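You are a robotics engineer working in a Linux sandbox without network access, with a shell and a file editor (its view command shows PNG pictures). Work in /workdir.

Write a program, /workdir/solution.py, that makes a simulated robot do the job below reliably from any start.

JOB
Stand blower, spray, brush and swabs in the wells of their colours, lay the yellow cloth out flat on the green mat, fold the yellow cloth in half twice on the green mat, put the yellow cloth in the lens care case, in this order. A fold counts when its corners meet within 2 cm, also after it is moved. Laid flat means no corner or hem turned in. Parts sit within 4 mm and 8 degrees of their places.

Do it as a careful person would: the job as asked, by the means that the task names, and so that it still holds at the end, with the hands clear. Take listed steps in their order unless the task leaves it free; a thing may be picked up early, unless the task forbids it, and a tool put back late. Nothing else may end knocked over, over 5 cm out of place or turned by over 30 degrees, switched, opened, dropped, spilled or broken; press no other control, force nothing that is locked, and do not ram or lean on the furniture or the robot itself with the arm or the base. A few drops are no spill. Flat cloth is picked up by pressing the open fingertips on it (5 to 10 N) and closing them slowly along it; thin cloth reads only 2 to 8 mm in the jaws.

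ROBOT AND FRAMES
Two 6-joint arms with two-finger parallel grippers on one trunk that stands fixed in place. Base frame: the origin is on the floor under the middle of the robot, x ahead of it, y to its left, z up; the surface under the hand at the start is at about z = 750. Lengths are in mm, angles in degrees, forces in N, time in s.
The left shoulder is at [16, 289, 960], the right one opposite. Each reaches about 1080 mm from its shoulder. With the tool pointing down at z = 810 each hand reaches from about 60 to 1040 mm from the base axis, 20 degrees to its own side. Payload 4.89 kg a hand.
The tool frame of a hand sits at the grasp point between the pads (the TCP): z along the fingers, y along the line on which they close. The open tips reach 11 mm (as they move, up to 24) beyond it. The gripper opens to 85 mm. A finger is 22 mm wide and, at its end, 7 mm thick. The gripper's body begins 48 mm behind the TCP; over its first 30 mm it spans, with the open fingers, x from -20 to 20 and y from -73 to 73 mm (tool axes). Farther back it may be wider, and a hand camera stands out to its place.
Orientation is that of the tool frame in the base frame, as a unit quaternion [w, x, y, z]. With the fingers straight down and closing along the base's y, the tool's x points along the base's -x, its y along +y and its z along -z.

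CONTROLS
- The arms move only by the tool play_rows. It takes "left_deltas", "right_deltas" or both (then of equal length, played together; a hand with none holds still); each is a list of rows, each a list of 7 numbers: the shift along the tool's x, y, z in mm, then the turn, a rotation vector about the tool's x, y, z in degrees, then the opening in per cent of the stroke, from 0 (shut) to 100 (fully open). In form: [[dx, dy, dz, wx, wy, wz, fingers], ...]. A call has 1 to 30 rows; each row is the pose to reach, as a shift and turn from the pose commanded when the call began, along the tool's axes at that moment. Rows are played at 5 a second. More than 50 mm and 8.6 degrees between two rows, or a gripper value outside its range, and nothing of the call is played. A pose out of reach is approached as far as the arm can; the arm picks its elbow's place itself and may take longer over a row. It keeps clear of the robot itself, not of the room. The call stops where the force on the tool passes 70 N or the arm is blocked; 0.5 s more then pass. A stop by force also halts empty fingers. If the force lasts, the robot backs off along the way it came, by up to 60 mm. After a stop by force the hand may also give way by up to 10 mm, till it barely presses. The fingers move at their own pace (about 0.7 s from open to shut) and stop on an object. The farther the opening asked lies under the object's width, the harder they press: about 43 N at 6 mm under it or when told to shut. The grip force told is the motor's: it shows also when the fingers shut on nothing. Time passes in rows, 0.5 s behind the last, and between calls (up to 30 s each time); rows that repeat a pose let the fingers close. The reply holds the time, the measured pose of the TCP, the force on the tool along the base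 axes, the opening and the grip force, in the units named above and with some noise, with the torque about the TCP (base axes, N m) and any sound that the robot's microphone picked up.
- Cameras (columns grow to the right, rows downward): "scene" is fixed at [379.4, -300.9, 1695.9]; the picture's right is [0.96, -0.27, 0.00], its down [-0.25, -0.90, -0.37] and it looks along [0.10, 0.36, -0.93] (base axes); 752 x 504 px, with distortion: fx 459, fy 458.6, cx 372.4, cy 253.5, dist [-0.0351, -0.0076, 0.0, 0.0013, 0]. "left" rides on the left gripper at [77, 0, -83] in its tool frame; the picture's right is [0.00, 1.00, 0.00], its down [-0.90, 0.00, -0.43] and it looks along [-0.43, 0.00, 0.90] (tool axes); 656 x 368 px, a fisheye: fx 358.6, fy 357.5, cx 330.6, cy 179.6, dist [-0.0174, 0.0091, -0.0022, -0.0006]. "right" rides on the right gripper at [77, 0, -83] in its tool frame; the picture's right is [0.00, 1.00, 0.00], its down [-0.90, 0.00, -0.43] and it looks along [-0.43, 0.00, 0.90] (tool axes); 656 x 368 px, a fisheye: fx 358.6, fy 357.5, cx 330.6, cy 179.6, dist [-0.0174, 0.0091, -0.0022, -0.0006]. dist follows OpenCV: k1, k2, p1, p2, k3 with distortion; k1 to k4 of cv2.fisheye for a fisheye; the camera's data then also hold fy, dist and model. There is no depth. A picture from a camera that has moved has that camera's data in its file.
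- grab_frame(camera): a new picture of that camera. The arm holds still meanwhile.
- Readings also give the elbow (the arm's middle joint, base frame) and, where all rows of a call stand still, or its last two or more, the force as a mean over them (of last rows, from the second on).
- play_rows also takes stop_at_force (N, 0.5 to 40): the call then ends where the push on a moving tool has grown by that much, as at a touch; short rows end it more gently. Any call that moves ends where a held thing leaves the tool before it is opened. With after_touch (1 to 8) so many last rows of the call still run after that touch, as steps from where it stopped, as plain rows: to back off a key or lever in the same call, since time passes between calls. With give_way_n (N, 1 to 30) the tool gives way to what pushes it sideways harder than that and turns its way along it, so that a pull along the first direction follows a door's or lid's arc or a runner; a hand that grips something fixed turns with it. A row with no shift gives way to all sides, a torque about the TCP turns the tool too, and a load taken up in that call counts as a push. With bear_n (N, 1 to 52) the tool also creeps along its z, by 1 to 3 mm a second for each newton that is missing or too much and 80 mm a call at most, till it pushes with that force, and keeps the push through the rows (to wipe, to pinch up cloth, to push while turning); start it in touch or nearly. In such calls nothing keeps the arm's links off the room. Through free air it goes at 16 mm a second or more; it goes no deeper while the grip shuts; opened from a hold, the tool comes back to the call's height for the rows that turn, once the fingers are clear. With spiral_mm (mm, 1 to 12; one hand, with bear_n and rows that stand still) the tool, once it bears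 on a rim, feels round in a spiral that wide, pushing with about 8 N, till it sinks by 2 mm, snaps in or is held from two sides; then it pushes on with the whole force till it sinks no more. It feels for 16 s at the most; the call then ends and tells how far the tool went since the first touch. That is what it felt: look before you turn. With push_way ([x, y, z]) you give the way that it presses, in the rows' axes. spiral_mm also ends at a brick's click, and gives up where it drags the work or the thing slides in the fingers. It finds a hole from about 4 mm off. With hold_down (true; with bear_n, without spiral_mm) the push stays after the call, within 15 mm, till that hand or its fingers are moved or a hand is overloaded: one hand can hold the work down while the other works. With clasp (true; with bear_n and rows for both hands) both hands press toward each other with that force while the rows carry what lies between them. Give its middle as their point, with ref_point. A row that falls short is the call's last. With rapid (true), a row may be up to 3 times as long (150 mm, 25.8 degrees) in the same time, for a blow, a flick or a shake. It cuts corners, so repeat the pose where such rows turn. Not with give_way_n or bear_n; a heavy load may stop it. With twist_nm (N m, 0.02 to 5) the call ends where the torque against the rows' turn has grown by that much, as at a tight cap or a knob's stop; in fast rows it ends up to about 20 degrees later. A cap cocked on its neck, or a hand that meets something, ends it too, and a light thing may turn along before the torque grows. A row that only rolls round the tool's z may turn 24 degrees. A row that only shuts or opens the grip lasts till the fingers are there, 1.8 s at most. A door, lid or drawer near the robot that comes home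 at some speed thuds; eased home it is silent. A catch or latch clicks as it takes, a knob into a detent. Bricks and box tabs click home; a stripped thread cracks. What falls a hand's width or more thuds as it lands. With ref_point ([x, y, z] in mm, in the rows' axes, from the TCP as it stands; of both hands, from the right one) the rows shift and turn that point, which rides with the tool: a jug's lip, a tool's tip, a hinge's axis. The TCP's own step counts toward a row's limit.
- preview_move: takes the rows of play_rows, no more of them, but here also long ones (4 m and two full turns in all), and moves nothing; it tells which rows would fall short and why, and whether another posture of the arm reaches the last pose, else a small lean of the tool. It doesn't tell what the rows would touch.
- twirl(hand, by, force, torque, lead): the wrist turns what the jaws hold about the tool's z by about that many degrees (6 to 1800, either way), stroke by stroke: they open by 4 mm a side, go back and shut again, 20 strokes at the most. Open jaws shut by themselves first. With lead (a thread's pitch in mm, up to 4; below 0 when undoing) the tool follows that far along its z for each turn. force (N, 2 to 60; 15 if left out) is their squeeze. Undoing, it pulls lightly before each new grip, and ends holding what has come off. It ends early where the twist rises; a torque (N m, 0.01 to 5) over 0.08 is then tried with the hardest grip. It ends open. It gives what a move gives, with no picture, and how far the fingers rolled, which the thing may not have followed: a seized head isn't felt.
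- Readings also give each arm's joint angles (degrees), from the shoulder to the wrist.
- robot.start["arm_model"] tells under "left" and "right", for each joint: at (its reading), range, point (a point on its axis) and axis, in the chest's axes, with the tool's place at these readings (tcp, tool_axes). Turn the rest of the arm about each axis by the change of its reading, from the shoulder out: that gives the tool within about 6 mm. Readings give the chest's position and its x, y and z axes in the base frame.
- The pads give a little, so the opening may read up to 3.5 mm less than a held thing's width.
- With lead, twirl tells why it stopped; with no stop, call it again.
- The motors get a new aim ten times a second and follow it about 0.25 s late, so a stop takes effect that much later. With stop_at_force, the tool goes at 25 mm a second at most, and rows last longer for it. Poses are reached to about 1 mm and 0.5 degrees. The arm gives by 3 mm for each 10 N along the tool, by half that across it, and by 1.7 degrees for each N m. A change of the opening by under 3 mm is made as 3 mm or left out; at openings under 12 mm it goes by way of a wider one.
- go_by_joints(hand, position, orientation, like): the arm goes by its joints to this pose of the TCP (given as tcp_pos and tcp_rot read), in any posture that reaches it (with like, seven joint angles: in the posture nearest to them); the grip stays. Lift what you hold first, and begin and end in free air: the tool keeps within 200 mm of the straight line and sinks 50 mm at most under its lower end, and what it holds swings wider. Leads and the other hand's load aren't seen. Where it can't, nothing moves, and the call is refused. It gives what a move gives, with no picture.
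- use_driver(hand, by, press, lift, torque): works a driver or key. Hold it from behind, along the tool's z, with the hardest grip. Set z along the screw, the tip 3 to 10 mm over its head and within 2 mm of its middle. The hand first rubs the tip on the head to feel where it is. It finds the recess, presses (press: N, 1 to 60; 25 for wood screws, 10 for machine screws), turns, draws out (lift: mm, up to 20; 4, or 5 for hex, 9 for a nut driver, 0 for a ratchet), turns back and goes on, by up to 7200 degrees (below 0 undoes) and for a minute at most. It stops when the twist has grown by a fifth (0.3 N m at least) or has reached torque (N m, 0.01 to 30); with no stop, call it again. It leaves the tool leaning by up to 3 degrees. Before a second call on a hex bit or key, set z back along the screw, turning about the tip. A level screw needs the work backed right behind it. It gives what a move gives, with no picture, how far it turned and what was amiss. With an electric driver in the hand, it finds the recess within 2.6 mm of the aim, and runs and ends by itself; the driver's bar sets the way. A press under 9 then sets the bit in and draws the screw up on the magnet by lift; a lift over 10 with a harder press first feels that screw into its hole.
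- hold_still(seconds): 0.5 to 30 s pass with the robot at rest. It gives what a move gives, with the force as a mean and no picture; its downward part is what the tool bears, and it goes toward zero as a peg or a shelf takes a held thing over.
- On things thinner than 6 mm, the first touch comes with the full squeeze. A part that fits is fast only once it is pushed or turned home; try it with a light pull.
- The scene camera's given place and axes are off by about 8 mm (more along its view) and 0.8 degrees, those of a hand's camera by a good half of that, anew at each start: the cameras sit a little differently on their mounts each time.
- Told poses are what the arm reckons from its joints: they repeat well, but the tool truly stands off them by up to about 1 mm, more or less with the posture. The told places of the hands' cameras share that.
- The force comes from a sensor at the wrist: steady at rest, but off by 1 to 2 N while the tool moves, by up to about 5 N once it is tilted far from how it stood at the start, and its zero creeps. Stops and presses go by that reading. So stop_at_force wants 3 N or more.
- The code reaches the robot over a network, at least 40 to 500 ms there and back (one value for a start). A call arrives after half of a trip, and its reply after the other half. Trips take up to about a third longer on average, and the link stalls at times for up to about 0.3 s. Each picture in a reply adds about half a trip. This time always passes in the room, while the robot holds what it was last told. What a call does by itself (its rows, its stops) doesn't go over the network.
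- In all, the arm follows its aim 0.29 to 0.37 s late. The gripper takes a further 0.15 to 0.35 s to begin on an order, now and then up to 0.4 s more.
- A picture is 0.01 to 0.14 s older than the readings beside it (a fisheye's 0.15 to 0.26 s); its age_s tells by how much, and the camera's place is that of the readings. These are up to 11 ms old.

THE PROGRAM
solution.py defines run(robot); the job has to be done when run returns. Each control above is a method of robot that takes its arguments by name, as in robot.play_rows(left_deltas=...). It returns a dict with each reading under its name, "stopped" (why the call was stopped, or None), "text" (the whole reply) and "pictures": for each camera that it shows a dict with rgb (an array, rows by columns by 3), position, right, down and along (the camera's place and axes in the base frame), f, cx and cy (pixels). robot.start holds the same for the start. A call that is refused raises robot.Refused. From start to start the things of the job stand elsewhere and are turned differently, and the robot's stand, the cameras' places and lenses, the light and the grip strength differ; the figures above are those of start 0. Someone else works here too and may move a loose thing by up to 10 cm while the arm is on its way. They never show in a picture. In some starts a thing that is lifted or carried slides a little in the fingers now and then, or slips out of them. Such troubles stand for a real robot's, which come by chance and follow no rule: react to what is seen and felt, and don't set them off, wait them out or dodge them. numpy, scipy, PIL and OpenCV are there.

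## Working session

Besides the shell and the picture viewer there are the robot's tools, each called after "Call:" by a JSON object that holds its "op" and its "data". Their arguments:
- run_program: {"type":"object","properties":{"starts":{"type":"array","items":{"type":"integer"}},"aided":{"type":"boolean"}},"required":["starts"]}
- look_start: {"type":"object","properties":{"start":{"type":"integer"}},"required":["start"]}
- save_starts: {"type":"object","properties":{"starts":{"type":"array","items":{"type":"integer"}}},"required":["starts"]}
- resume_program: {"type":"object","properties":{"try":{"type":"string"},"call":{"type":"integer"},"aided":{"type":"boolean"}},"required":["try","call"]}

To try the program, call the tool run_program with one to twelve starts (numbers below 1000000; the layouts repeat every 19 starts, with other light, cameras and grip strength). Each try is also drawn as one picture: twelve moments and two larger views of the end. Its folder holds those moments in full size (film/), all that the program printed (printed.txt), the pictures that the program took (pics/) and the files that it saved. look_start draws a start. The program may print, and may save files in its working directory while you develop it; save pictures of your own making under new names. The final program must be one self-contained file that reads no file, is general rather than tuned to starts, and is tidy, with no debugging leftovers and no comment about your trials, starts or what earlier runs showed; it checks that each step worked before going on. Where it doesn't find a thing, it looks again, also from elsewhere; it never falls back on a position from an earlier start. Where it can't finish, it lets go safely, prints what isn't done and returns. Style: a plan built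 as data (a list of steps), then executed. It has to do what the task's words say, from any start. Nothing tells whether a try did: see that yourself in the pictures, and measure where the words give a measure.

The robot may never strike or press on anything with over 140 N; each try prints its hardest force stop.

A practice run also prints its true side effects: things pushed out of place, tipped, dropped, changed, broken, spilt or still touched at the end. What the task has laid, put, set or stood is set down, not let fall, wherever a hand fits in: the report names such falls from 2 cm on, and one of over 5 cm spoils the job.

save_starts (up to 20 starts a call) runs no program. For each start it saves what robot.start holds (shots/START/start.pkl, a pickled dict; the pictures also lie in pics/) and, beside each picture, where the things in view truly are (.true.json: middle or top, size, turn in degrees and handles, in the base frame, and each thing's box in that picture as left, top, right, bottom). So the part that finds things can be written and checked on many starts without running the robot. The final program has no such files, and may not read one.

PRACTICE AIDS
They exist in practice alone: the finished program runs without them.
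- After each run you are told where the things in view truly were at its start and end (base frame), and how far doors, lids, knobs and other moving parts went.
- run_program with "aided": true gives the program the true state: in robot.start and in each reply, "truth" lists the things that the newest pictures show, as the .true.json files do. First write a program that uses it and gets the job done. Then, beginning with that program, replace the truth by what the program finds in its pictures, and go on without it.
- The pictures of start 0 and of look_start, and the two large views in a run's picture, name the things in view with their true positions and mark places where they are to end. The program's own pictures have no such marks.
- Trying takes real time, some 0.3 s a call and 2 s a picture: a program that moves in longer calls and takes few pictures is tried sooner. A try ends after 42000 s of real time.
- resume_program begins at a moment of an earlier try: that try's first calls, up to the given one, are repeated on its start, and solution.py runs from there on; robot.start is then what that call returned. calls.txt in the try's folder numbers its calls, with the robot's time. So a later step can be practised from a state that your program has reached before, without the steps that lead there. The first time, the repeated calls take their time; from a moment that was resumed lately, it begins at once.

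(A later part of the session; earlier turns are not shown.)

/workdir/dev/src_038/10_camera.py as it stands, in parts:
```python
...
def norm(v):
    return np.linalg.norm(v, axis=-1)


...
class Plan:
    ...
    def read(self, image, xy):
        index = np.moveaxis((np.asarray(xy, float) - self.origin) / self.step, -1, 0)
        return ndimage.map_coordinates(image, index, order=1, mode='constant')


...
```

```bash
cd /workdir; cat dev/src/30_motion.py; cat dev/cz.py; cat dev/mont.py
```

```text
# ---------------------------------------------------------------- the robot

OPEN = 85.0
POINTING_DOWN = Rot.from_matrix(np.diag([-1.0, 1.0, -1.0]))
CAMERA_BACK, CAMERA_UP = 77.0, 83.0
OUTWARD = {'left': 1.0, 'right': -1.0}

# yaw: heading from the camera to the fingers, which close across it; lean: where the fingertips point.
Pose = namedtuple('Pose', 'pos yaw gap lean', defaults=[(0.0, 0.0)])


class Slipped(Exception):
    """What a hand held has left it."""


class Blocked(Exception):
    """A move ended against something."""


def rotation(pose):
    tilt = Rot.from_rotvec([pose.lean[1], -pose.lean[0], 0], degrees=True)
    return tilt * Rot.from_euler('z', pose.yaw, degrees=True) * POINTING_DOWN


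def pose_at(pos, turn, like):
    """A place and a rotation as a pose, with the gap of another and the yaw that is nearest to its own."""
    axis = turn.apply([0, 0, 1])
    lean = axis[:2] / max(norm(axis[:2]), 1e-9) * np.degrees(np.arccos(np.clip(-axis[2], -1, 1)))
    yaw = -np.degrees((rotation(Pose(None, 0.0, 0.0, lean)).inv() * turn).as_rotvec()[2])
    return Pose(pos, wrap(yaw, like.yaw), like.gap, lean)


def between(a, b, share):
    return Pose(*(np.asarray(p, float) + (np.asarray(q, float) - p) * share for p, q in zip(a, b)))


def tip_reach(gap):
    """How far the fingertips stand out beyond the grasp point."""
    return 24 - 13 * (gap / OPEN) ** 2.5


def other(hand):
    return HANDS[1 - HANDS.index(hand)]


class Rig:
    """The two arms and three cameras, moved by poses in the base frame."""

    def __init__(self, robot):
        self.robot = robot
        self.readings = dict(robot.start)
        self.mounts = {}
        chest = np.array(robot.start['chest position'])
        self.shoulder = {hand: chest + robot.start['arm_model'][hand]['point'][0] for hand in HANDS}
        self.aim = {hand: Pose(None, 0.0, min(self.width(hand), OPEN)) for hand in HANDS}
        for hand in HANDS:
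            self.sync(hand)

    def pos(self, hand):
        return np.array(self.readings[hand + '_tcp_pos'], float)

    def force(self, hand):
        return np.array(self.readings[hand + '_contact_force'], float)

    def width(self, hand):
        return self.readings[hand + '_width']

    def sync(self, hand, pressing=0.0):
        """Takes the measured pose as the commanded one; a pressing arm has given way."""
        w, x, y, z = self.readings[hand + '_tcp_rot']
        turn = Rot.from_quat([x, y, z, w])
        self.aim[hand] = pose_at(self.pos(hand) + turn.apply([0, 0, 0.3 * pressing]), turn, self.aim[hand])

    def bearing(self, hand, xy):
        """The heading of the arm when its hand is over a place."""
        way = np.asarray(xy)[:2] - self.shoulder[hand][:2]
        return heading(way) + OUTWARD[hand] * np.degrees(np.arcsin(min(133 / norm(way), 1)))

    def reaches(self, hand, pose, margin=12.0):
        axis = rotation(pose).apply([0, 0, 1])
        wrist = np.asarray(pose.pos) - 242 * axis
        bearing = self.bearing(hand, wrist)
        normal = at(unit(bearing + 90), 0)
        link = np.cross(axis, normal)
        knuckle = wrist - 100 * link / norm(link) - self.shoulder[hand]
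        span = norm(knuckle - normal * (knuckle @ normal))
        return 150 < span < 817 - margin and abs(pose.yaw - bearing) < 165

    def yaws(self, hand, xy, yaw, period=180.0):
        """The equivalent yaws that the wrist can take over a place, the nearest to its present one first."""
        choices = wrap(yaw, 0, period) + period * np.arange(-4, 5)
        return sorted(choices[np.abs(choices - self.bearing(hand, xy)) < 160], key=lambda y: abs(y - self.aim[hand].yaw))

    def move(self, paths, step=45.0, hold=0, **options):
        """Moves hands together through equally many poses each; True if a touch that was asked for ended it."""
        rows = {hand: [self.aim[hand]] for hand in paths}
        for leg in zip(*paths.values()):
            starts = [rows[hand][-1] for hand in paths]
            count = max(max(norm(np.asarray(b.pos) - a.pos) / step,
                            (abs(b.yaw - a.yaw) + norm(np.asarray(b.lean) - a.lean)) / 8.0, 1)
                        for a, b in zip(starts, leg))
            count = int(np.ceil(count))
            for hand, a, b in zip(paths, starts, leg):
                rows[hand] += [between(a, b, k / count) for k in range(1, count + 1)]
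        rows = {hand: poses[1:] + poses[-1:] * hold for hand, poses in rows.items()}
        for _ in range(12):
            left = len(next(iter(rows.values())))
            if not left:
                return False
            size = int(np.ceil(left / np.ceil(left / 30)))
            played = self.play({hand: poses[:size] for hand, poses in rows.items()}, options)
            if played is None:
                return True
            rows = {hand: poses[played:] for hand, poses in rows.items()}
        raise Blocked('the move does not come to its end')

    def deltas(self, rows):
        """Poses for each hand as the robot takes them."""
        deltas = {}
        for hand, poses in rows.items():
            start, back = self.aim[hand].pos, rotation(self.aim[hand]).inv()
            deltas[hand + '_deltas'] = [
                [*back.apply(pose.pos - start).tolist(), *(back * rotation(pose)).as_rotvec(degrees=True).tolist(),
                 float(np.clip(pose.gap / OPEN * 100, 0, 100))] for pose in poses]
        return deltas

    def play(self, rows, options):
        """Plays one call and tells how many of its rows are done; None after a touch that was asked for."""
        reply = self.robot.play_rows(**self.deltas(rows), **options)
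        self.readings.update(reply)
        stopped = reply['stopped']
        for hand, poses in rows.items():
            self.aim[hand] = poses[-1]
            if stopped or 'bear_n' in options or norm(self.pos(hand) - poses[-1].pos) > 8:
                self.sync(hand, 0.0 if stopped else options.get('bear_n', 0.0))
        note('move', stopped, options, *[(hand, self.pos(hand), self.force(hand), self.width(hand)) for hand in rows])
        if not stopped:
            return len(poses)
        if 'left the tool' in stopped:
            if all(self.pinches(hand) for hand in rows):    # only a fold of cloth has settled in the jaws
                return int(re.search(r'row (\d+)', stopped)[1]) - 1
            raise Slipped(stopped)
        if 'stop_at_force' in options or 'spiral_mm' in options:
            return None
        raise Blocked(stopped)

    def pinches(self, hand):
        """Whether jaws that are told to shut have something thin between them."""
        return self.aim[hand].gap < 7 and self.width(hand) > 0.3

    def go(self, hand, *poses, **options):
        return self.move({hand: poses}, **options)

    def changed(self, hand, rise=0.0, **parts):
        """The hand's commanded pose with some parts changed."""
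        pose = self.aim[hand]._replace(**parts)
        return pose._replace(pos=pose.pos + np.array([0, 0, rise]))

    def over(self, hand, pose, height):
        """Up to a height, across at that height and down to a pose."""
        now = self.aim[hand]
        top = max(height, pose.pos[2])
        return [now._replace(pos=at(now.pos, max(now.pos[2], height))), pose._replace(pos=at(pose.pos, top)), pose]

    def settle(self, *hands):
        self.move({hand: [self.aim[hand]] for hand in hands}, hold=1)

    def picture(self, camera):
        return self.robot.grab_frame(camera=camera)['pictures'][camera]

    def view(self, camera):
        """A new picture; a hand that takes one is at rest in free air, so its pose is read anew."""
        if camera in HANDS:
            self.sync(camera)
        return View(self.picture(camera), self.mounts.get(camera), self.width(camera) if camera in HANDS else OPEN)


def camera_over(xy, height, yaw, back=0.0):
    """The pose that has the hand's camera at a height, `back` short of a place."""
    return Pose(at(np.asarray(xy) + unit(yaw) * (CAMERA_BACK - back), height - CAMERA_UP), yaw, OPEN)
# cz.py COLS HALF STEP run:start:from:to | files : contrast-stretched top views with true corners (z in label)
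import sys; sys.path.insert(0,'/workdir/dev')
from cm import *
def tile2(f,half,step):
    d=pickle.load(open(f,'rb')); v=View(d['pic'],d['mount'],d['gap'])
    t=[x for x in (d['truth'] or []) if x['name']=='yellow cloth']
    p=Plan(v,[600,0],500,754,4.0); c=p.xy[largest_patch(is_colour(p.rgb,'yellow'))].mean(0)
    p=Plan(v,c,half,754,step); y=is_colour(p.rgb,'yellow'); g=p.rgb[...,1].astype(float); m=np.median(g[y]); s=np.clip(150+(g/m-1)*420,0,255)
    im=np.where(y[...,None],np.dstack([s,s,s*0.6]),p.rgb*0.45).astype(np.uint8)
    im=np.ascontiguousarray(im[::-1,::-1]); n=len(im)-1
    px=lambda q:(int(n-(q[1]-p.origin[1])/step),int(n-(q[0]-p.origin[0])/step))
    if t:
        for k,q in enumerate(t[0]['own_corners']):
            q2=v.on_level(v.project(np.array([q],float)),754)[0]
            cv2.circle(im,px(q2),2,(255,0,0),-1); cv2.putText(im,f'{q[2]-753:.0f}',(px(q2)[0]+3,px(q2)[1]-3),0,0.4,(0,255,255),1)
    cv2.putText(im,f.split('/')[-2][4:]+' '+f.split('/')[-1][:4]+(' %.2f top %d'%(t[0]['lies_open'],t[0]['top_z']-753) if t else ''),(4,12),0,0.42,(255,255,255),1)
    return im
if __name__=='__main__':
    cols,half,step=int(sys.argv[1]),float(sys.argv[2]),float(sys.argv[3]); fs=[]
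    for a in sys.argv[4:]:
        if ':' in a:
            r,s,*k=a.split(':'); f=seen_files(r,s); fs+=f[int(k[0]):(int(k[1]) if len(k)>1 and k[1] else None)] if k else f
        else: fs.append(a)
    sheet([tile2(f,half,step) for f in fs],cols)
import sys,glob,cv2,numpy as np,pickle,os
def rd(f):
    if f.endswith('.pkl'): return pickle.load(open(f,'rb'))['pic']['rgb'][:,:,::-1].copy()
    return cv2.imread(f)
def mont(files,out='/tmp/m.jpg',cols=3,w=656):
    ims=[]
    for f in files:
        im=rd(f) if isinstance(f,str) else f
        im=cv2.resize(im,(w,int(im.shape[0]*w/im.shape[1])),interpolation=cv2.INTER_AREA if w<im.shape[1] else cv2.INTER_CUBIC)
        if isinstance(f,str): cv2.putText(im,os.path.basename(f)[:-4],(4,16),0,.55,(255,255,255),2)
        ims.append(im)
    rows=[]
    for i in range(0,len(ims),cols):
        r=ims[i:i+cols];h=max(a.shape[0] for a in r);R=np.zeros((h,w*cols,3),np.uint8)
        for j,a in enumerate(r):R[:a.shape[0],j*w:(j+1)*w]=a
        rows.append(R)
    cv2.imwrite(out,np.vstack(rows),[1,90])
if __name__=='__main__':
    mont(sys.argv[3:],cols=int(sys.argv[1]),w=int(sys.argv[2]))
```

```bash
cd /workdir; cat > /tmp/q1.py <<'E'
import re,glob,numpy as np
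for d in sorted(glob.glob('runs/038_start*')):
    L=open(d+'/log.txt').read().split('\n'); last=None
    for l in L:
        m=re.search(r'^\[(\d+) [\d.]+\|(\d+)\] TRUE (fold1|hem pinched|taut|hanging|fold2) (\[\[.*?\]\]) open \S+ top (\S+)',l)
        if m:
            oc=np.array(eval(m[4]),float)
            if m[3]=='fold1':
                D=np.linalg.norm(oc[:,None]-oc[None],axis=2); 
                j=1+D[0,1:].argmin(); rest=[k for k in (1,2,3) if k!=j]
                # hems: adjacent corners
                hems=[(a,(a+1)%4) for a in range(4) if D[a,(a+1)%4]>150]
                hems.sort(key=lambda h:-oc[list(h),2].mean()); base=oc
                print(d[-3:],'call',m[1],'t',m[2],'fold1 hems',[round(D[h]) for h in hems],end=' | ')
                last=1
            elif last and m[3] in('hem pinched','taut'):
                print(m[3][:4],m[1],[round(np.linalg.norm(oc[a]-oc[b])) for a,b in hems],m[5],end=' | ')
        if 'PINCH' in l and last: print(l.split('PINCH')[1],end='')
        if 'GAPS fold2' in l: print('\n     ',l.split('GAPS')[1]); last=None
    print()
E
python3 /tmp/q1.py; ls runs/036_start178* runs/025_start178 | head -60; cat dev/e25.py
```

```text
190 call 152 t 1760 fold1 hems [246, 247] |  [2.9] [2.9] [4.9] [3.2]hem  167 [161, 201] 833.0 | taut 171 [106, 148] 854.0 | 
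       fold2 [24, 11, 16, 33, 39, 6] [142.86 125.2 ] 0.92

191 call 178 t 2275 fold1 hems [247, 244] |  [4.3] [4.1] [4.1] [4.1]hem  193 [179, 201] 827.0 | taut 197 [120, 144] 847.0 | 
       fold2 [16, 30, 8, 17, 11, 23] [139.7  127.94] 0.93

192 call 200 t 2122 fold1 hems [246, 244] |  [3.6] [3.1] [0.0] [0.0] [1.7] [1.7]hem  224 [200, 208] 835.0 |  [2.4, 7.7] [2.4, 3.1] [2.4, 2.9] [2.4, 2.9] [2.4, 2.4] [2.4, 2.4] [2.4, 2.9] [2.4, 2.9]192 call 327 t 4304 fold1 hems [247, 246] |  [2.9] [2.9] [2.4] [2.4]hem  342 [213, 221] 827.0 |  [1.9] [1.9]hem  352 [208, 215] 833.0 |  [2.9] [2.9]hem  362 [178, 200] 839.0 |  [2.4, 2.9] [2.4, 2.9]
193 call 263 t 2639 fold1 hems [244, 243] |  [3.6] [3.1] [4.0] [4.0]hem  278 [179, 199] 828.0 | taut 282 [123, 145] 848.0 | 
       fold2 [25, 26, 18, 11, 25, 20] [142.72 125.12] 0.93

195 call 194 t 2378 fold1 hems [246, 248] |  [7.6] [1.6] [2.4] [2.4]hem  209 [181, 215] 823.0 |  [2.4] [2.4]hem  219 [169, 209] 827.0 |  [3.2] [2.8]hem  229 [133, 186] 830.0 |  [0.0, 8.0] [0.0, 2.4] [2.0, 2.4] [2.0, 2.4] [2.4, 2.8] [2.4, 2.4]195 call 317 t 4420 fold1 hems [246, 243] |  [3.6] [3.6] [4.0] [3.6]hem  332 [213, 213] 826.0 | taut 336 [151, 154] 836.0 | 
       fold2 [5, 9, 12, 9, 13, 16] [133.98 125.33] 0.97

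196 call 185 t 2054 fold1 hems [243, 248] |  [3.5] [2.7] [3.5] [3.5]hem  200 [207, 215] 827.0 | taut 204 [147, 155] 835.0 | 
       fold2 [17, 8, 3, 9, 17, 7] [129.   130.61] 0.97

199 call 220 t 2542 fold1 hems [244, 246] |  [3.3] [3.3] [3.6] [3.6]hem  235 [175, 208] 827.0 | taut 239 [114, 147] 851.0 | 
       fold2 [24, 34, 17, 17, 22, 22] [143.36 126.62] 0.93

200 call 191 t 2273 fold1 hems [244, 247] |  [3.5] [3.5] [4.5] [3.8]hem  206 [212, 214] 827.0 | taut 210 [155, 153] 838.0 | 
       fold2 [16, 8, 3, 9, 17, 9] [132.77 126.98] 0.98

201 call 225 t 2523 fold1 hems [236, 247] |  [3.2] [2.9] [4.4] [4.4]hem  240 [163, 186] 830.0 | taut 244 [105, 117] 853.0 | 
       fold2 [22, 14, 3, 19, 21, 12] [135.64 125.52] 0.95

204 call 191 t 2282 fold1 hems [246, 247] |  [2.9] [2.3] [8.4] [8.4]hem  206 [183, 212] 833.0 | taut 210 [115, 207] 848.0 | 
       fold2 [17, 103, 100, 118, 115, 19] [172.82 154.46] 0.74

206 call 218 t 2567 fold1 hems [239, 246] |  [2.9] [2.9] [4.0] [4.0]hem  233 [178, 195] 829.0 | taut 237 [116, 154] 848.0 | 
       fold2 [20, 34, 7, 16, 22, 37] [143.65 126.37] 0.92

208 call 176 t 2368 fold1 hems [246, 247] |  [2.7] [2.4] [2.4] [2.4]hem  191 [210, 229] 829.0 |  [2.4] [2.4]hem  201 [208, 227] 835.0 |  [2.0] [2.0]hem  211 [206, 222] 841.0 |  [2.4, 2.4] [2.4, 2.4] [2.7, 2.4] [2.7, 2.4] [3.2, 8.0] [3.2, 3.2] [3.6, 2.7] [3.6, 2.7] [8.3, 2.4] [7.1, 2.4] [2.4, 2.0] [2.4, 1.5]
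runs/025_start178:
calls.txt
film
film.png
log.txt
pics
printed.txt
solution.py
state_flat0.pkl
state_flat1.pkl
state_strip0.pkl
state_strip1.pkl
v014_left.pkl
v016_left.pkl
v017_scene.pkl
v019_left.pkl
v029_left.pkl
v032_right.pkl
v043_left.pkl
v044_right.pkl
v057_left.pkl
v058_right.pkl
v060_left.pkl
v061_right.pkl
v074_left.pkl
v075_right.pkl
v082_left.pkl
v083_right.pkl
v085_left.pkl
v086_right.pkl
v094_right.pkl
v100_left.pkl
v101_right.pkl
v103_left.pkl
v104_right.pkl
v108_right.pkl
v112_right.pkl
v113_left.pkl
v116_right.pkl
v122_left.pkl
v123_right.pkl
v125_left.pkl
v126_right.pkl
v139_left.pkl
v140_right.pkl
v153_left.pkl
v154_right.pkl
v167_left.pkl
v168_right.pkl
v170_left.pkl
v171_right.pkl
v184_left.pkl
v185_right.pkl
v187_left.pkl
v188_right.pkl
v196_right.pkl
v202_left.pkl
v203_right.pkl
v209_right.pkl
v212_right.pkl
def lens(oc): return np.sort(norm(oc - np.roll(oc, -1, 0))).round()
def press(rig, grips, force):
    touches = {hand: standing(grip, grip.pos, MAT_Z) for hand, grip in grips.items()}
    rig.move({hand: [backed(pose, 18), backed(pose, 6)] for hand, pose in touches.items()}, step=15, hold=1)
    rig.move({hand: [rig.aim[hand]] for hand in grips}, hold=5, bear_n=force)
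def about_tips(pose, z, xy=None, **parts):
    tip = tip_of(pose); pose = pose._replace(**parts)
    return pose._replace(pos=at(tip if xy is None else xy, z) - tip_reach(pose.gap) * rotation(pose).apply([0, 0, 1]))
def nose_path(edge, way, roll, level, stations):
    return [standing(Pose(None, way + roll, 0.0, -unit(way + roll) * (V['turn'] - V['lean']) * np.sign(-roll) * np.sign(-roll)), edge + unit(way) * ahead, level + rise) for ahead, rise in stations]
_play = Spy.__getattr__
def _logged(s, n):
    f = _play(s, n)
    def g(**k):
        t0 = DEV['t']; rep = f(**k)
        if n == 'play_rows' and len(k.get('left_deltas', k.get('right_deltas'))) < 5: note('CALL', rep['time_s'] - t0, str(k)[:200])
        return rep
    return g
Spy.__getattr__ = _logged
def fold2(b):
    rig = b.rig; more = 11 * unit(V['lean'])[0]
    fold, hem = crease_ends(b.cloth); side = heading(fold - hem); across = unit(side); note('ENDS', fold, hem)
    grips = facing(fold - across * (V['fold_in'] + more), hem + across * (V['hem_in'] + more), V['gap'], V['lean'])
    rig.move({h: rig.over(h, backed(standing(g, g.pos, MAT_Z), 70), CLEAR_Z) for h, g in grips.items()})
    press(rig, {'left': grips['left']}, 7); assert shut_on_cloth(rig, ['left'], 7); low = rig.aim['left']
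    rise = V['rise']; back = 112 - np.sqrt(112 ** 2 - rise ** 2)
    rig.go('left', standing(low, tip_of(low)[:2] - across * back, MAT_Z + rise), step=10, hold=1)
    press(rig, {'right': grips['right']}, 7)
    assert shut_on_cloth(rig, ['right'], 7); sides = lens(ct('pinched')); note('SIDES', sides); assert sides[3] - sides[2] < 15
    line = tip_of(rig.aim['left']) - tip_of(rig.aim['right']); span = [norm(line)]; note('LINE', line, span)
    def holding(nose, side, slope):
        way = at(unit(side) * unit(slope)[0], unit(slope)[1])
        poses = {'left': Pose(None, side - 180, 0.0, -unit(side) * (V['lean'] - V['lspread'] - slope)), 'right': Pose(None, side, 0.0, unit(side) * (V['rlean'] + slope * V['rfollow']))}
        return {h: p._replace(pos=nose - way * span[0] * (h == 'right') - tip_reach(0) * rotation(p).apply([0, 0, 1])) for h, p in poses.items()}
    xy = tip_of(rig.aim['left'])[:2]
    rig.move(together(holding(at(xy, MAT_Z + 70), side, 0)), step=10, hold=1)
    before = norm(tip_of(rig.aim['left']) - tip_of(rig.aim['right'])); span[0] += 36
    rig.move(together(holding(at(xy, MAT_Z + 70), side, 0)), step=2, stop_at_force=3)
    span[0] = norm(tip_of(rig.aim['left']) - tip_of(rig.aim['right'])) - 2; note('TAUT', before, span, [rig.width(h) for h in HANDS]); spy(rig, 'right'); ct('taut')
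    square = b.mat.angle; edge = b.on_mat(-TABLE_EDGE, HOME_Y + 50)
    def station(ahead, rise): return holding(at(edge + unit(square) * ahead, MAT_Z + rise), square + 90, 0)
    rig.move(together(holding(at(xy, MAT_Z + 135), side, 0), station(-40, 135)), step=25, hold=2)
    spy(rig, 'right'); spy(rig, 'left'); note('GAPS out', gaps(ct('out')))
    low = V['low']
    rig.move(together(station(-40, low), station(0, low)), step=14); spy(rig, 'right'); ct('edge')
    rig.move(together(station(45, low)), step=10); spy(rig, 'right'); note('GAPS half', gaps(ct('half')), [rig.force(h) for h in HANDS])
    rig.move(together(station(170, low)), step=14, hold=1); spy(rig, 'right'); spy(rig, 'left'); note('GAPS laid', gaps(ct('laid')), [rig.width(h) for h in HANDS], [rig.force(h) for h in HANDS])
    b.hold = tuple(standing(rig.aim['left'], tip_of(rig.aim['left']), MAT_Z + 10))
    release(rig, HANDS, 16, height=10)
    packet = see_cloth(b, b.on_mat(0, HOME_Y)); g = gaps(ct('fold2')); note('GAPS fold2', g, packet.size); save_state(b, 'packet')
    return max(g) < V['go']
def tray_path(bench, way, roll):
    return nose_path(on_case(bench.case, TRAY_MIDDLE), way, roll, CASE_FLOOR_Z, ((-150, 195), (-150, 160), (-100, 145), (-45, 100), (15, 45), (68, 14)))
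def tray_way(bench, hand):
    options = []
    for way, roll in itertools.product(bench.case.angle + np.array([45, 135]), (-90, 90)):
        way = wrap(way + roll, bench.rig.bearing(hand, bench.case.middle)) - roll
        path = tray_path(bench, way, roll)
        if all(bench.rig.reaches(hand, pose) for pose in path):
            room = min(hand_room(bench, pose) for pose in path)
            options.append((min(room, 20) - 10 * (roll > 0) - 0.02 * abs(way), way, roll))
    note('ways', np.round(options).tolist())
    return max(options)[1:]
def pack2(b):
    rig, hand = b.rig, 'left'; b.park('right'); hold = Pose(*b.hold); grip = about_tips(hold, tip_of(hold)[2], gap=28.)
    rig.go(hand, *rig.over(hand, backed(grip, 50), CLEAR_Z), hold=1); spy(rig, hand)
    rig.go(hand, grip, step=15, hold=1); spy(rig, hand)
    rig.go(hand, about_tips(hold, tip_of(hold)[2], gap=0.), hold=2); note('PINCH again', rig.width(hand), rig.force(hand))
    xy, inward, lean = tip_of(hold)[:2], unit(b.mat.angle - 135), norm(hold.lean)
    def peeled(back, rise, share): return about_tips(hold, MAT_Z + rise, xy + inward * back, yaw=hold.yaw + 45 * share, lean=turned(hold.lean, 45 * share) / lean * (lean - V['turn'] * share))
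    rig.go(hand, peeled(4, 35, 0.4), peeled(18, 70, 0.8), peeled(45, 115, 1), peeled(70, 195, 1), step=18, hold=1); spy(rig, hand); note('GAPS hang', gaps(ct('hang')), rig.width(hand))
    path = tray_path(b, *tray_way(b, hand)); b.busy = hand
    rig.go(hand, path[0], step=25, hold=2); rig.go(hand, *path[1:], step=14, hold=1); spy(rig, hand); note('GAPS laid', gaps(ct('laid')), rig.force(hand)); b.busy = None
    release(rig, [hand], 16, CASE_FLOOR_Z, 14); check_packed(b)
def run(robot):
    b = load_state(Spy(robot), '/workdir/runs/025_start178/state_strip0.pkl')
    V.update(tol=30, bias=0, lean=25, gap=40., fold_in=5, hem_in=6, rise=60, go=28, lspread=2, rlean=2, rfollow=0.7, turn=35, low=17)
    try:
        if fold2(b): pack2(b)
    except Exception: note(traceback.format_exc()); print('exception')
```

```bash
cd /workdir; ls -d runs/02[6-9]* runs/03[0-7]*; for r in 028 029 030 031; do grep -h "TRUE\|view\|PINCH" runs/${r}_start178*/log.txt | head -12 | cut -c1-220; echo; done
```

```text
runs/026_start178
runs/027_start178
runs/028_start178
runs/029_start178
runs/030_start178
runs/031_start178
runs/032_start178
runs/033_start178
runs/034_start178
runs/035_start178
runs/036_start178
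runs/037_start178
[5 232.2|105] PINCH [3.6] [3.3]
[6 232.2|108] view right
[6 232.2|108] TRUE fold pinched [[571, -123, 761], [570, -121, 757], [434, 80, 757], [438, 77, 758]] open 0.48 top 782.0 sides [5.0, 243.0, 5.0, 240.0]
[8 234.3|131] view right
[8 234.3|131] TRUE tent [[572, -112, 760], [570, -111, 757], [443, 77, 764], [445, 75, 764]] open 0.4 top 824.0 sides [4.0, 227.0, 3.0, 226.0]
[11 238.2|177] view right
[11 238.2|177] TRUE pressed [[572, -112, 761], [570, -111, 756], [443, 77, 765], [446, 75, 764]] open 0.38 top 824.0 sides [5.0, 227.0, 4.0, 226.0]
[13 242.2|223] PINCH [3.6] [3.6]
[14 242.2|225] view right
[14 242.2|225] TRUE pinched [[562, -108, 755], [564, -106, 753], [446, 66, 765], [448, 64, 765]] open 0.36 top 824.0 sides [3.0, 209.0, 3.0, 207.0]
[16 244.3|253] view right
[17 244.3|256] view left

[5 232.3|133] PINCH [4.0] [2.6]
[7 233.6|158] view right
[7 233.6|158] TRUE tent [[571, -119, 761], [570, -118, 757], [436, 80, 756], [440, 77, 757]] open 0.45 top 801.0 sides [4.0, 239.0, 5.0, 236.0]
[11 241.4|318] PINCH [2.3] [2.3]
[12 241.4|322] view right
[12 241.4|322] TRUE pinched [[548, -114, 756], [570, -118, 753], [438, 79, 759], [441, 63, 757]] open 0.44 top 802.0 sides [23.0, 237.0, 16.0, 207.0]

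[5 232.7|141] PINCH [3.3] [2.6]
[7 234.7|177] view right
[7 234.7|177] TRUE tent [[572, -109, 760], [571, -108, 757], [445, 81, 764], [448, 78, 764]] open 0.39 top 829.0 sides [3.0, 227.0, 4.0, 224.0]
[11 242.6|284] PINCH [3.3] [3.3]
[12 242.6|287] view right
[12 242.6|287] TRUE pinched [[562, -106, 755], [565, -103, 753], [448, 66, 764], [450, 65, 764]] open 0.33 top 829.0 sides [5.0, 206.0, 2.0, 205.0]
[16 247.9|386] view right
[16 247.9|386] TRUE taut [[555, -99, 756], [558, -96, 753], [450, 58, 753], [452, 56, 755]] open 0.33 top 815.0 sides [5.0, 188.0, 3.0, 186.0]
[18 249.9|422] view right
[18 249.9|422] TRUE up [[509, -38, 793], [513, -11, 788], [474, -6, 796], [477, -5, 803]] open 0.14 top 908.0 sides [28.0, 40.0, 8.0, 47.0]
[20 253.5|496] view right
[21 253.5|501] view left

[5 232.7|76] PINCH [3.3] [2.6]
[10 247.2|294] PINCH [3.3] [3.3]
[10 247.2|294] TRUE pinched [[562, -106, 755], [565, -103, 753], [449, 66, 765], [451, 65, 765]] open 0.33 top 829.0 sides [5.0, 205.0, 2.0, 204.0]
[12 249.5|337] view right
[13 249.5|341] view left
[13 249.5|341] TRUE up [[560, -71, 812], [565, -53, 801], [479, 26, 798], [484, 50, 809]] open 0.17 top 935.0 sides [22.0, 117.0, 27.0, 143.0]
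[16 252.9|388] view right
[16 252.9|388] TRUE let go [[522, -35, 798], [538, -23, 788], [498, 26, 789], [496, 26, 796]] open 0.14 top 935.0 sides [22.0, 63.0, 7.0, 66.0]
[19 258.3|450] view left
[19 258.3|450] TRUE hang [[532, -20, 806], [548, -8, 799], [535, 13, 795], [522, 20, 803]] open 0.13 top 958.0 sides [21.0, 25.0, 17.0, 41.0]
[21 261.3|489] view left
[21 261.3|489] TRUE out [[361, -43, 805], [360, -24, 797], [339, -23, 795], [325, -31, 803]] open 0.12 top 958.0 sides [21.0, 21.0, 18.0, 38.0]
```

```bash
cd /workdir; python3 dev/mont.py 3 656 runs/038_start190/v167_right.pkl runs/038_start191/v193_right.pkl runs/038_start208/v191_right.pkl runs/038_start196/v200_right.pkl runs/038_start200/v206_right.pkl runs/038_start195/v332_right.pkl runs/038_start190/v171_right.pkl runs/038_start191/v197_right.pkl runs/038_start200/v210_right.pkl
```

```text
(no output)
```

View /tmp/m.jpg

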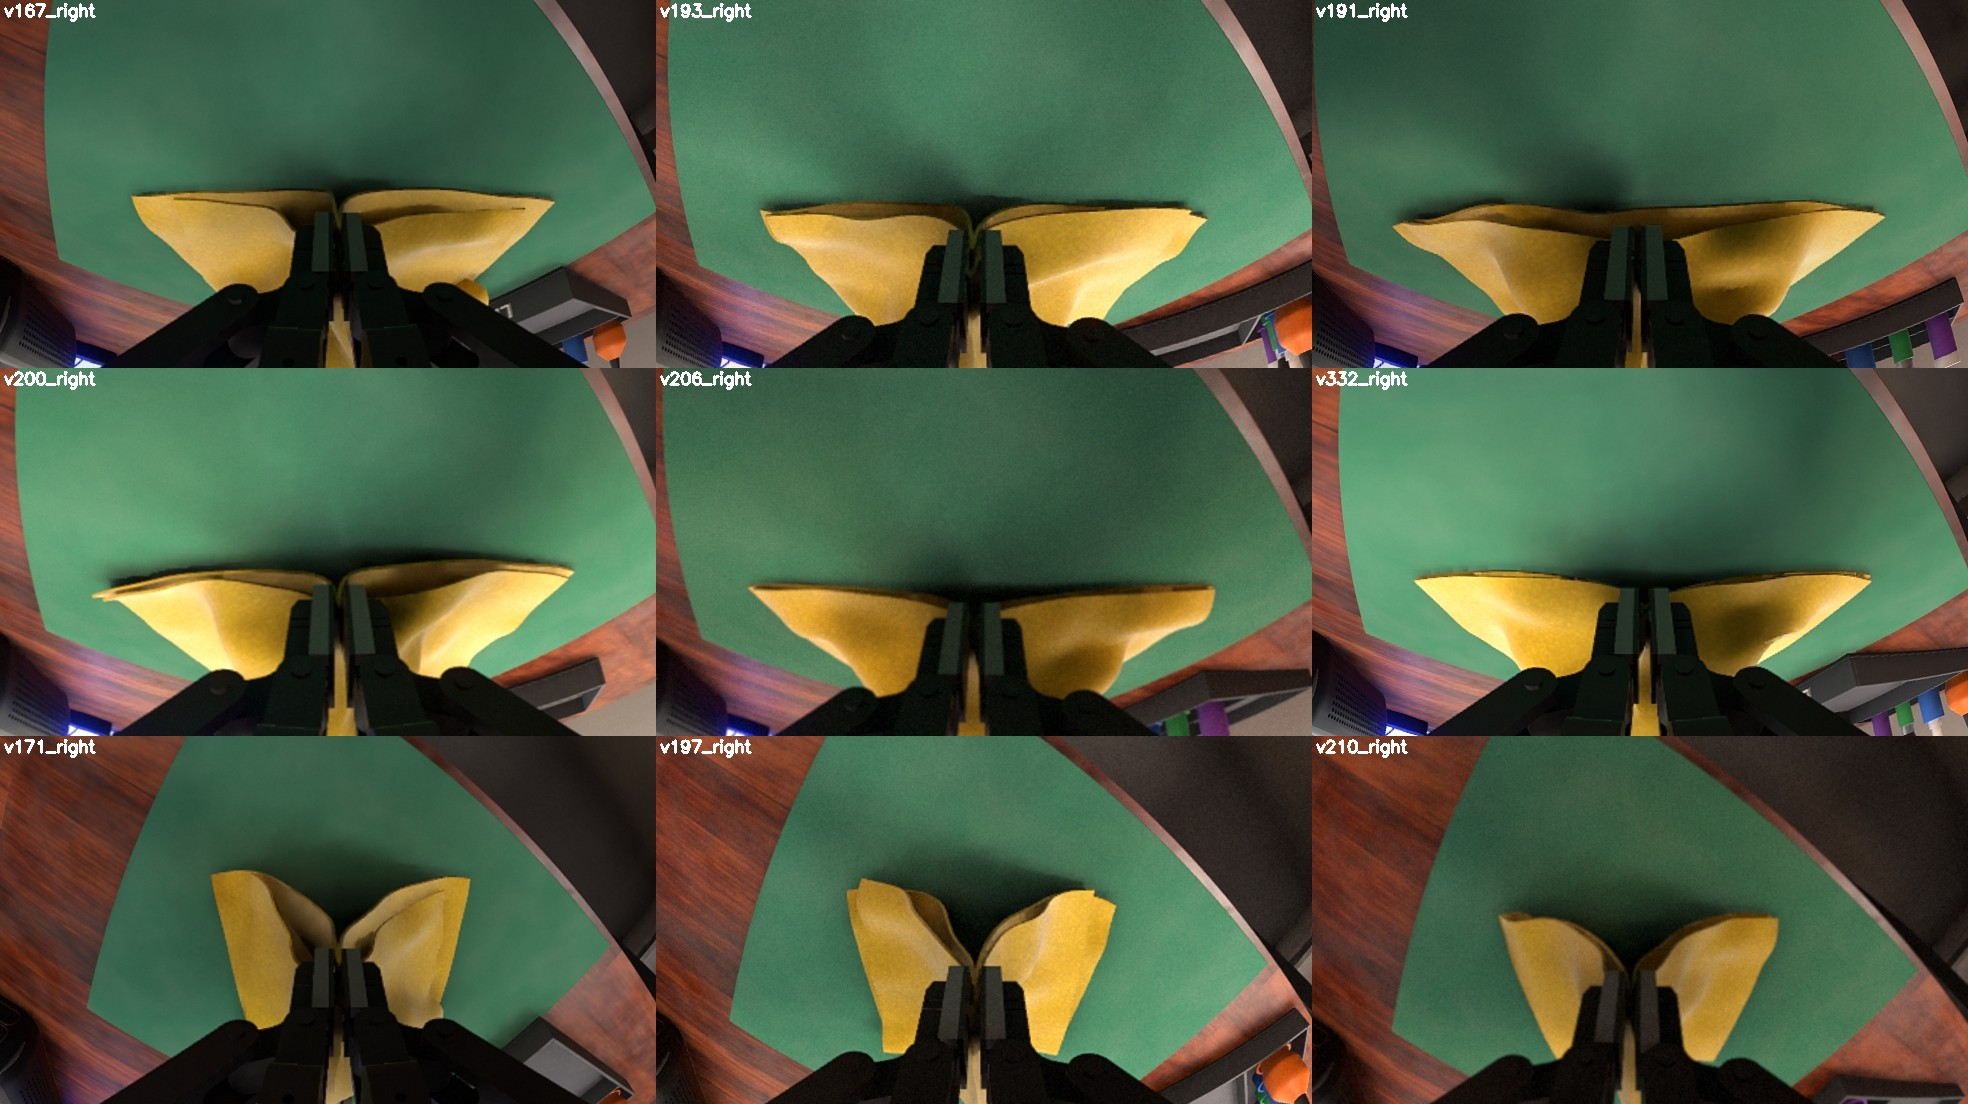

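```bash
cd /workdir; python3 dev/mont.py 3 656 runs/028_start178/v006_right.pkl runs/028_start178/v008_right.pkl runs/028_start178/v011_right.pkl runs/028_start178/v014_right.pkl runs/030_start178/v007_right.pkl runs/038_start192/v224_right.pkl runs/038_start192/v342_right.pkl runs/038_start195/v209_right.pkl runs/038_start204/v206_right.pkl; grep -A40 "ENDS" runs/038_start191/log.txt | cut -c1-250 | head -30
```

```text
[178 432.1|2275] ENDS [586.83  38.08] [486.91 -33.5 ]
[179 439.6|2296] move None {} ('left', array([627.1,  68.8, 894.6]), array([-1.6, -1.3,  1.1]), 39.2) ('right', array([447.7, -62.1, 894.1]), array([-1.6, -0.7,  2.1]), 39.2)
[180 439.6|2299] view left
[180 439.6|2299] differs 0
[181 439.6|2303] view right
[181 439.6|2303] differs 0
[182 442.4|2309] move None {} ('left', array([598.3,  45.6, 817.4]), array([-1.4, -1.3,  0.3]), 39.2)
[183 444.1|2318] move None {} ('left', array([584.4,  36.4, 782.8]), array([-1.1, -1.8,  0.8]), 39.2)
[184 446.4|2338] move None {'bear_n': 7} ('left', array([583.3,  35. , 778.2]), array([-0.8,  0.1,  8.3]), 39.6)
[185 454.0|2429] move None {'bear_n': 7} ('left', array([583.2,  34. , 779.6]), array([-0.4, -2.1,  7.7]), 4.3)
[186 455.7|2447] move None {} ('left', array([582.1,  34.8, 790.2]), array([-1.8, -1.8,  0.4]), 4.1)
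[186 455.7|2447] PINCH [4.3] [4.1]
[187 457.9|2468] move None {} ('left', array([568.2,  24.5, 837.1]), array([-1.4, -1.8, -0.6]), 4.1)
[188 459.8|2482] move None {} ('right', array([477.3, -40.7, 817.9]), array([-0.7, -0.2,  2.5]), 39.2)
[189 461.4|2496] move None {} ('right', array([490.6, -31.6, 783.2]), array([-1.1, -0.4,  2.3]), 39.2)
[190 463.6|2518] move None {'bear_n': 7} ('right', array([492. , -30.4, 779.9]), array([-1. , -1.2,  1.7]), 39.2)
[191 471.4|2615] move None {'bear_n': 7} ('right', array([492. , -30.3, 779.8]), array([-0.2, -0.8,  5.7]), 4.1)
[192 473.1|2633] move None {} ('right', array([492.6, -29.9, 792. ]), array([-0.9, -0.5,  1.8]), 4.1)
[192 473.1|2633] PINCH [4.1] [4.1]
[193 473.1|2638] view right
[193 473.1|2638] TRUE hem pinched [[446, 64, 755], [447, 48, 755], [549, -99, 759], [557, -103, 754]] open 0.37 top 827.0 sides [16.0, 179.0, 10.0, 201.0]
[194 476.0|2670] move None {} ('left', array([568. ,  23.7, 842.8]), array([-1.4, -1.7, -0.4]), 4.1) ('right', array([488.2, -32.1, 846.3]), array([-0.6,  0.4,  0.2]), 4.1)
[195 478.6|2712] move stopped in row 8 (right hand): the force on the tool changed by as much as was asked; the commanded pose now lies on the row's line, as far along as the tool got {'stop_at_force': 3} ('left', array([567.5,  22.9, 842.9]), array(
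[196 479.8|2728] move None {} ('left', array([567.3,  22.9, 843.7]), array([-1.4, -1.6, -0.2]), 4.1) ('right', array([481.3, -37.7, 846. ]), array([0.1, 0. , 0.6]), 4.1)
[196 479.8|2728] TAUT2 85.78 95.24 [4.1, 4.1]
[197 479.8|2735] view right
[197 479.8|2735] TRUE taut [[438, 21, 758], [439, 5, 757], [504, -96, 755], [516, -100, 753]] open 0.28 top 847.0 sides [16.0, 120.0, 13.0, 144.0]
[198 484.5|2802] move None {} ('left', array([348.2,  53.2, 909.3]), array([ 0.7, -0.2,  0.1]), 4.1) ('right', array([348.5, -52.7, 911.5]), array([ 0.6, -0.2,  0.3]), 4.1)
[198 484.5|2802] TRUE hanging [[333, -61, 782], [331, -65, 797], [365, -73, 799], [351, -66, 779]] open 0.1 top 912.0 sides [16.0, 35.0, 25.0, 19.0]
[198 484.5|2802] GAPS hanging [16, 38, 19, 35, 27, 25] [4.1, 4.1]
```

View /tmp/m.jpg

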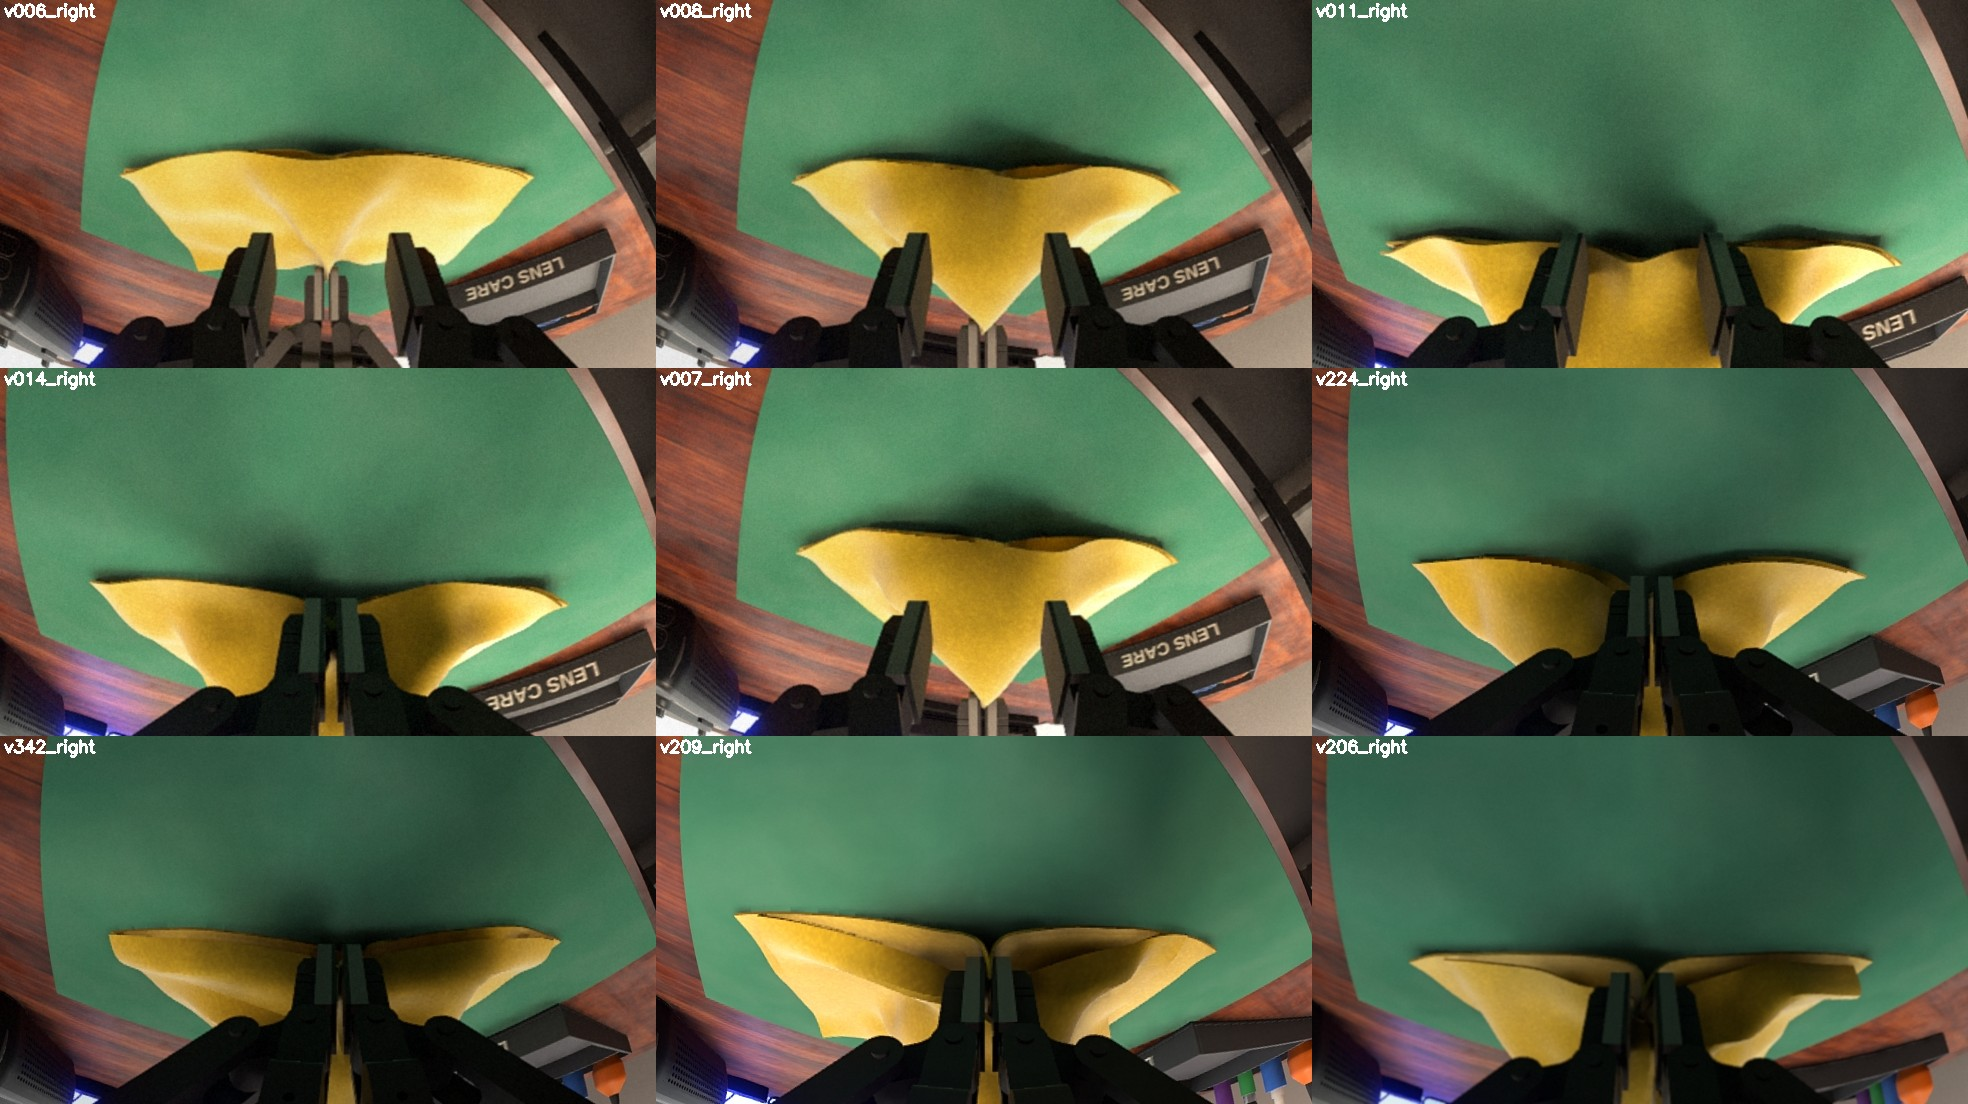

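```bash
cd /workdir; cat > /tmp/q2.py <<'E'
import re,glob,numpy as np
for d in sorted(glob.glob('runs/038_start*')):
    L=open(d+'/log.txt').read().split('\n')
    for i,l in enumerate(L):
        if 'TRUE hem pinched' in l:
            out=[]
            for k in L[i-8:i]:
                m=re.search(r"^\[(\d+) ([\d.]+).*move None (\{.*?\}) \('right', array\(\[(.*?)\]\), array\(\[(.*?)\]\), ([\d.]+)",k)
                if m: out.append('%s z%.1f f%.1f w%s'%(m[2],float(m[4].split(',')[2]),float(m[5].split(',')[2]),m[6]))
            print(d[-3:],' | '.join(out[-4:]),l.split('sides')[1])
E
python3 /tmp/q2.py; grep -h "move" runs/036_start178/log.txt | head -9 | cut -c1-200; grep -n "" runs/038_start191/calls.txt | sed -n 185,195p | cut -c1-300
```

```text
190 367.0 z782.4 f1.6 w39.1 | 369.0 z778.2 f6.0 w39.7 | 371.9 z779.6 f7.4 w4.9 | 374.0 z790.4 f0.0 w3.2  [161.0, 25.0, 201.0, 16.0]
191 461.4 z783.2 f2.3 w39.2 | 463.6 z779.9 f1.7 w39.2 | 471.4 z779.8 f5.7 w4.1 | 473.1 z792.0 f1.8 w4.1  [16.0, 179.0, 10.0, 201.0]
192 450.3 z782.6 f0.6 w40.1 | 452.2 z776.2 f7.5 w40.3 | 459.9 z777.6 f7.2 w1.7 | 461.2 z788.7 f-0.1 w1.7  [5.0, 208.0, 14.0, 200.0]
192 695.8 z783.1 f1.0 w39.1 | 697.7 z776.2 f7.2 w39.6 | 709.6 z777.5 f5.3 w2.4 | 711.0 z789.1 f0.0 w2.4  [1.0, 221.0, 7.0, 213.0]
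192 719.2 z782.4 f0.2 w40.3 | 721.1 z776.0 f6.2 w40.8 | 729.4 z777.6 f5.9 w1.9 | 730.7 z789.1 f0.2 w1.9  [5.0, 215.0, 8.0, 208.0]
192 738.9 z782.2 f0.6 w40.1 | 740.8 z776.2 f6.5 w40.1 | 748.1 z777.5 f7.4 w2.9 | 749.4 z788.8 f0.4 w2.9  [15.0, 200.0, 12.0, 178.0]
193 579.2 z782.4 f0.1 w39.3 | 581.0 z778.0 f6.0 w39.7 | 588.0 z779.2 f7.5 w4.0 | 589.2 z788.7 f-0.7 w4.0  [9.0, 199.0, 16.0, 179.0]
195 476.8 z782.6 f0.2 w39.2 | 478.9 z777.7 f6.4 w39.6 | 481.7 z779.3 f15.0 w2.4 | 483.2 z789.1 f-0.3 w2.4  [181.0, 14.0, 215.0, 21.0]
195 492.4 z781.2 f0.2 w40.4 | 494.5 z778.2 f6.0 w40.4 | 501.9 z779.6 f4.6 w2.4 | 503.4 z789.1 f-0.6 w2.4  [169.0, 18.0, 209.0, 25.0]
195 512.6 z780.4 f0.3 w40.4 | 514.7 z777.8 f6.4 w40.8 | 522.1 z779.7 f2.5 w3.2 | 523.6 z790.1 f-0.4 w2.8  [133.0, 27.0, 186.0, 29.0]
195 742.2 z782.9 f0.3 w39.2 | 744.2 z776.7 f6.8 w39.6 | 756.6 z778.4 f7.1 w4.0 | 758.1 z789.4 f-0.5 w3.6  [213.0, 3.0, 213.0, 4.0]
196 476.1 z783.2 f0.2 w39.4 | 478.3 z778.7 f4.6 w39.8 | 481.5 z779.3 f6.9 w3.5 | 483.1 z789.9 f-0.6 w3.5  [207.0, 6.0, 215.0, 4.0]
199 570.3 z783.7 f0.7 w39.6 | 572.4 z778.7 f4.7 w39.9 | 575.7 z780.2 f6.8 w3.6 | 577.2 z790.6 f0.1 w3.6  [18.0, 175.0, 20.0, 208.0]
200 439.9 z782.9 f0.5 w38.8 | 441.9 z777.0 f7.4 w39.2 | 445.5 z778.7 f7.2 w4.5 | 446.8 z789.9 f0.1 w3.8  [212.0, 5.0, 214.0, 3.0]
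201 552.6 z782.9 f0.5 w40.5 | 554.8 z778.1 f5.0 w40.5 | 562.4 z779.8 f3.1 w4.4 | 564.0 z789.2 f-0.6 w4.4  [20.0, 163.0, 10.0, 186.0]
204 423.4 z783.2 f-1.3 w39.7 | 425.3 z776.5 f4.2 w39.7 | 428.1 z777.6 f6.0 w8.4 | 429.4 z788.7 f-1.7 w8.4  [183.0, 20.0, 212.0, 11.0]
206 493.4 z783.1 f-0.8 w38.7 | 495.4 z778.7 f6.2 w39.2 | 502.5 z779.5 f8.6 w4.0 | 503.9 z789.5 f-1.2 w4.0  [15.0, 178.0, 4.0, 195.0]
208 451.8 z782.8 f0.5 w39.3 | 454.0 z776.7 f7.3 w39.6 | 470.6 z778.3 f8.1 w2.4 | 472.2 z789.8 f0.0 w2.4  [210.0, 13.0, 229.0, 9.0]
208 482.6 z782.2 f0.4 w40.5 | 484.8 z776.7 f7.2 w40.8 | 492.4 z778.1 f7.5 w2.4 | 494.1 z789.0 f0.2 w2.4  [208.0, 12.0, 227.0, 13.0]
208 504.4 z781.8 f0.9 w40.5 | 506.6 z776.8 f5.4 w40.5 | 519.0 z778.1 f7.5 w2.0 | 520.6 z789.2 f0.5 w2.0  [206.0, 11.0, 222.0, 13.0]
[1 224.6|15] move None {} ('left', array([611.1,  52.8, 841.1]), array([-0.4, -0.3,  0.1]), 39.3) ('right', array([469.9, -43.9, 840.2]), array([0.4, 0.1, 0.2]), 39.3)
[2 226.4|24] move None {} ('left', array([589. ,  36.9, 782.6]), array([-0.2,  0.1,  0.6]), 39.3)
[3 228.3|43] move None {'bear_n': 7} ('left', array([587.2,  34.8, 778.1]), array([0.9, 2.2, 6.9]), 39.9)
[4 231.4|83] move None {'bear_n': 7} ('left', array([587.7,  34.3, 779.3]), array([ 1. , -0.3,  7.9]), 3.3)
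[5 232.7|98] move None {} ('left', array([586.6,  34.9, 790.5]), array([-0.9, -0.6, -0.4]), 2.6)
[6 234.7|123] move None {} ('left', array([571.3,  25. , 837.6]), array([-0.6,  0. , -0.4]), 2.6)
[7 236.6|149] move None {} ('right', array([492. , -28. , 782.5]), array([ 0.4, -0.2,  0.8]), 39.3)
[8 238.5|176] move None {'bear_n': 7} ('right', array([494.2, -27. , 775.8]), array([-2.9, -1.6,  6.5]), 39.6)
[9 245.9|293] move None {'bear_n': 7} ('right', array([494.3, -26.7, 777.4]), array([-2.5, -1.4,  6.2]), 3.3)
185:185 454.0 s play_rows
186:186 455.7 s play_rows
187:187 457.9 s play_rows
188:188 459.8 s play_rows
189:189 461.4 s play_rows
190:190 463.6 s play_rows
191:191 471.4 s play_rows
192:192 473.1 s play_rows
193:193 473.4 s grab_frame
194:194 476.0 s play_rows
195:195 478.6 s play_rows
```

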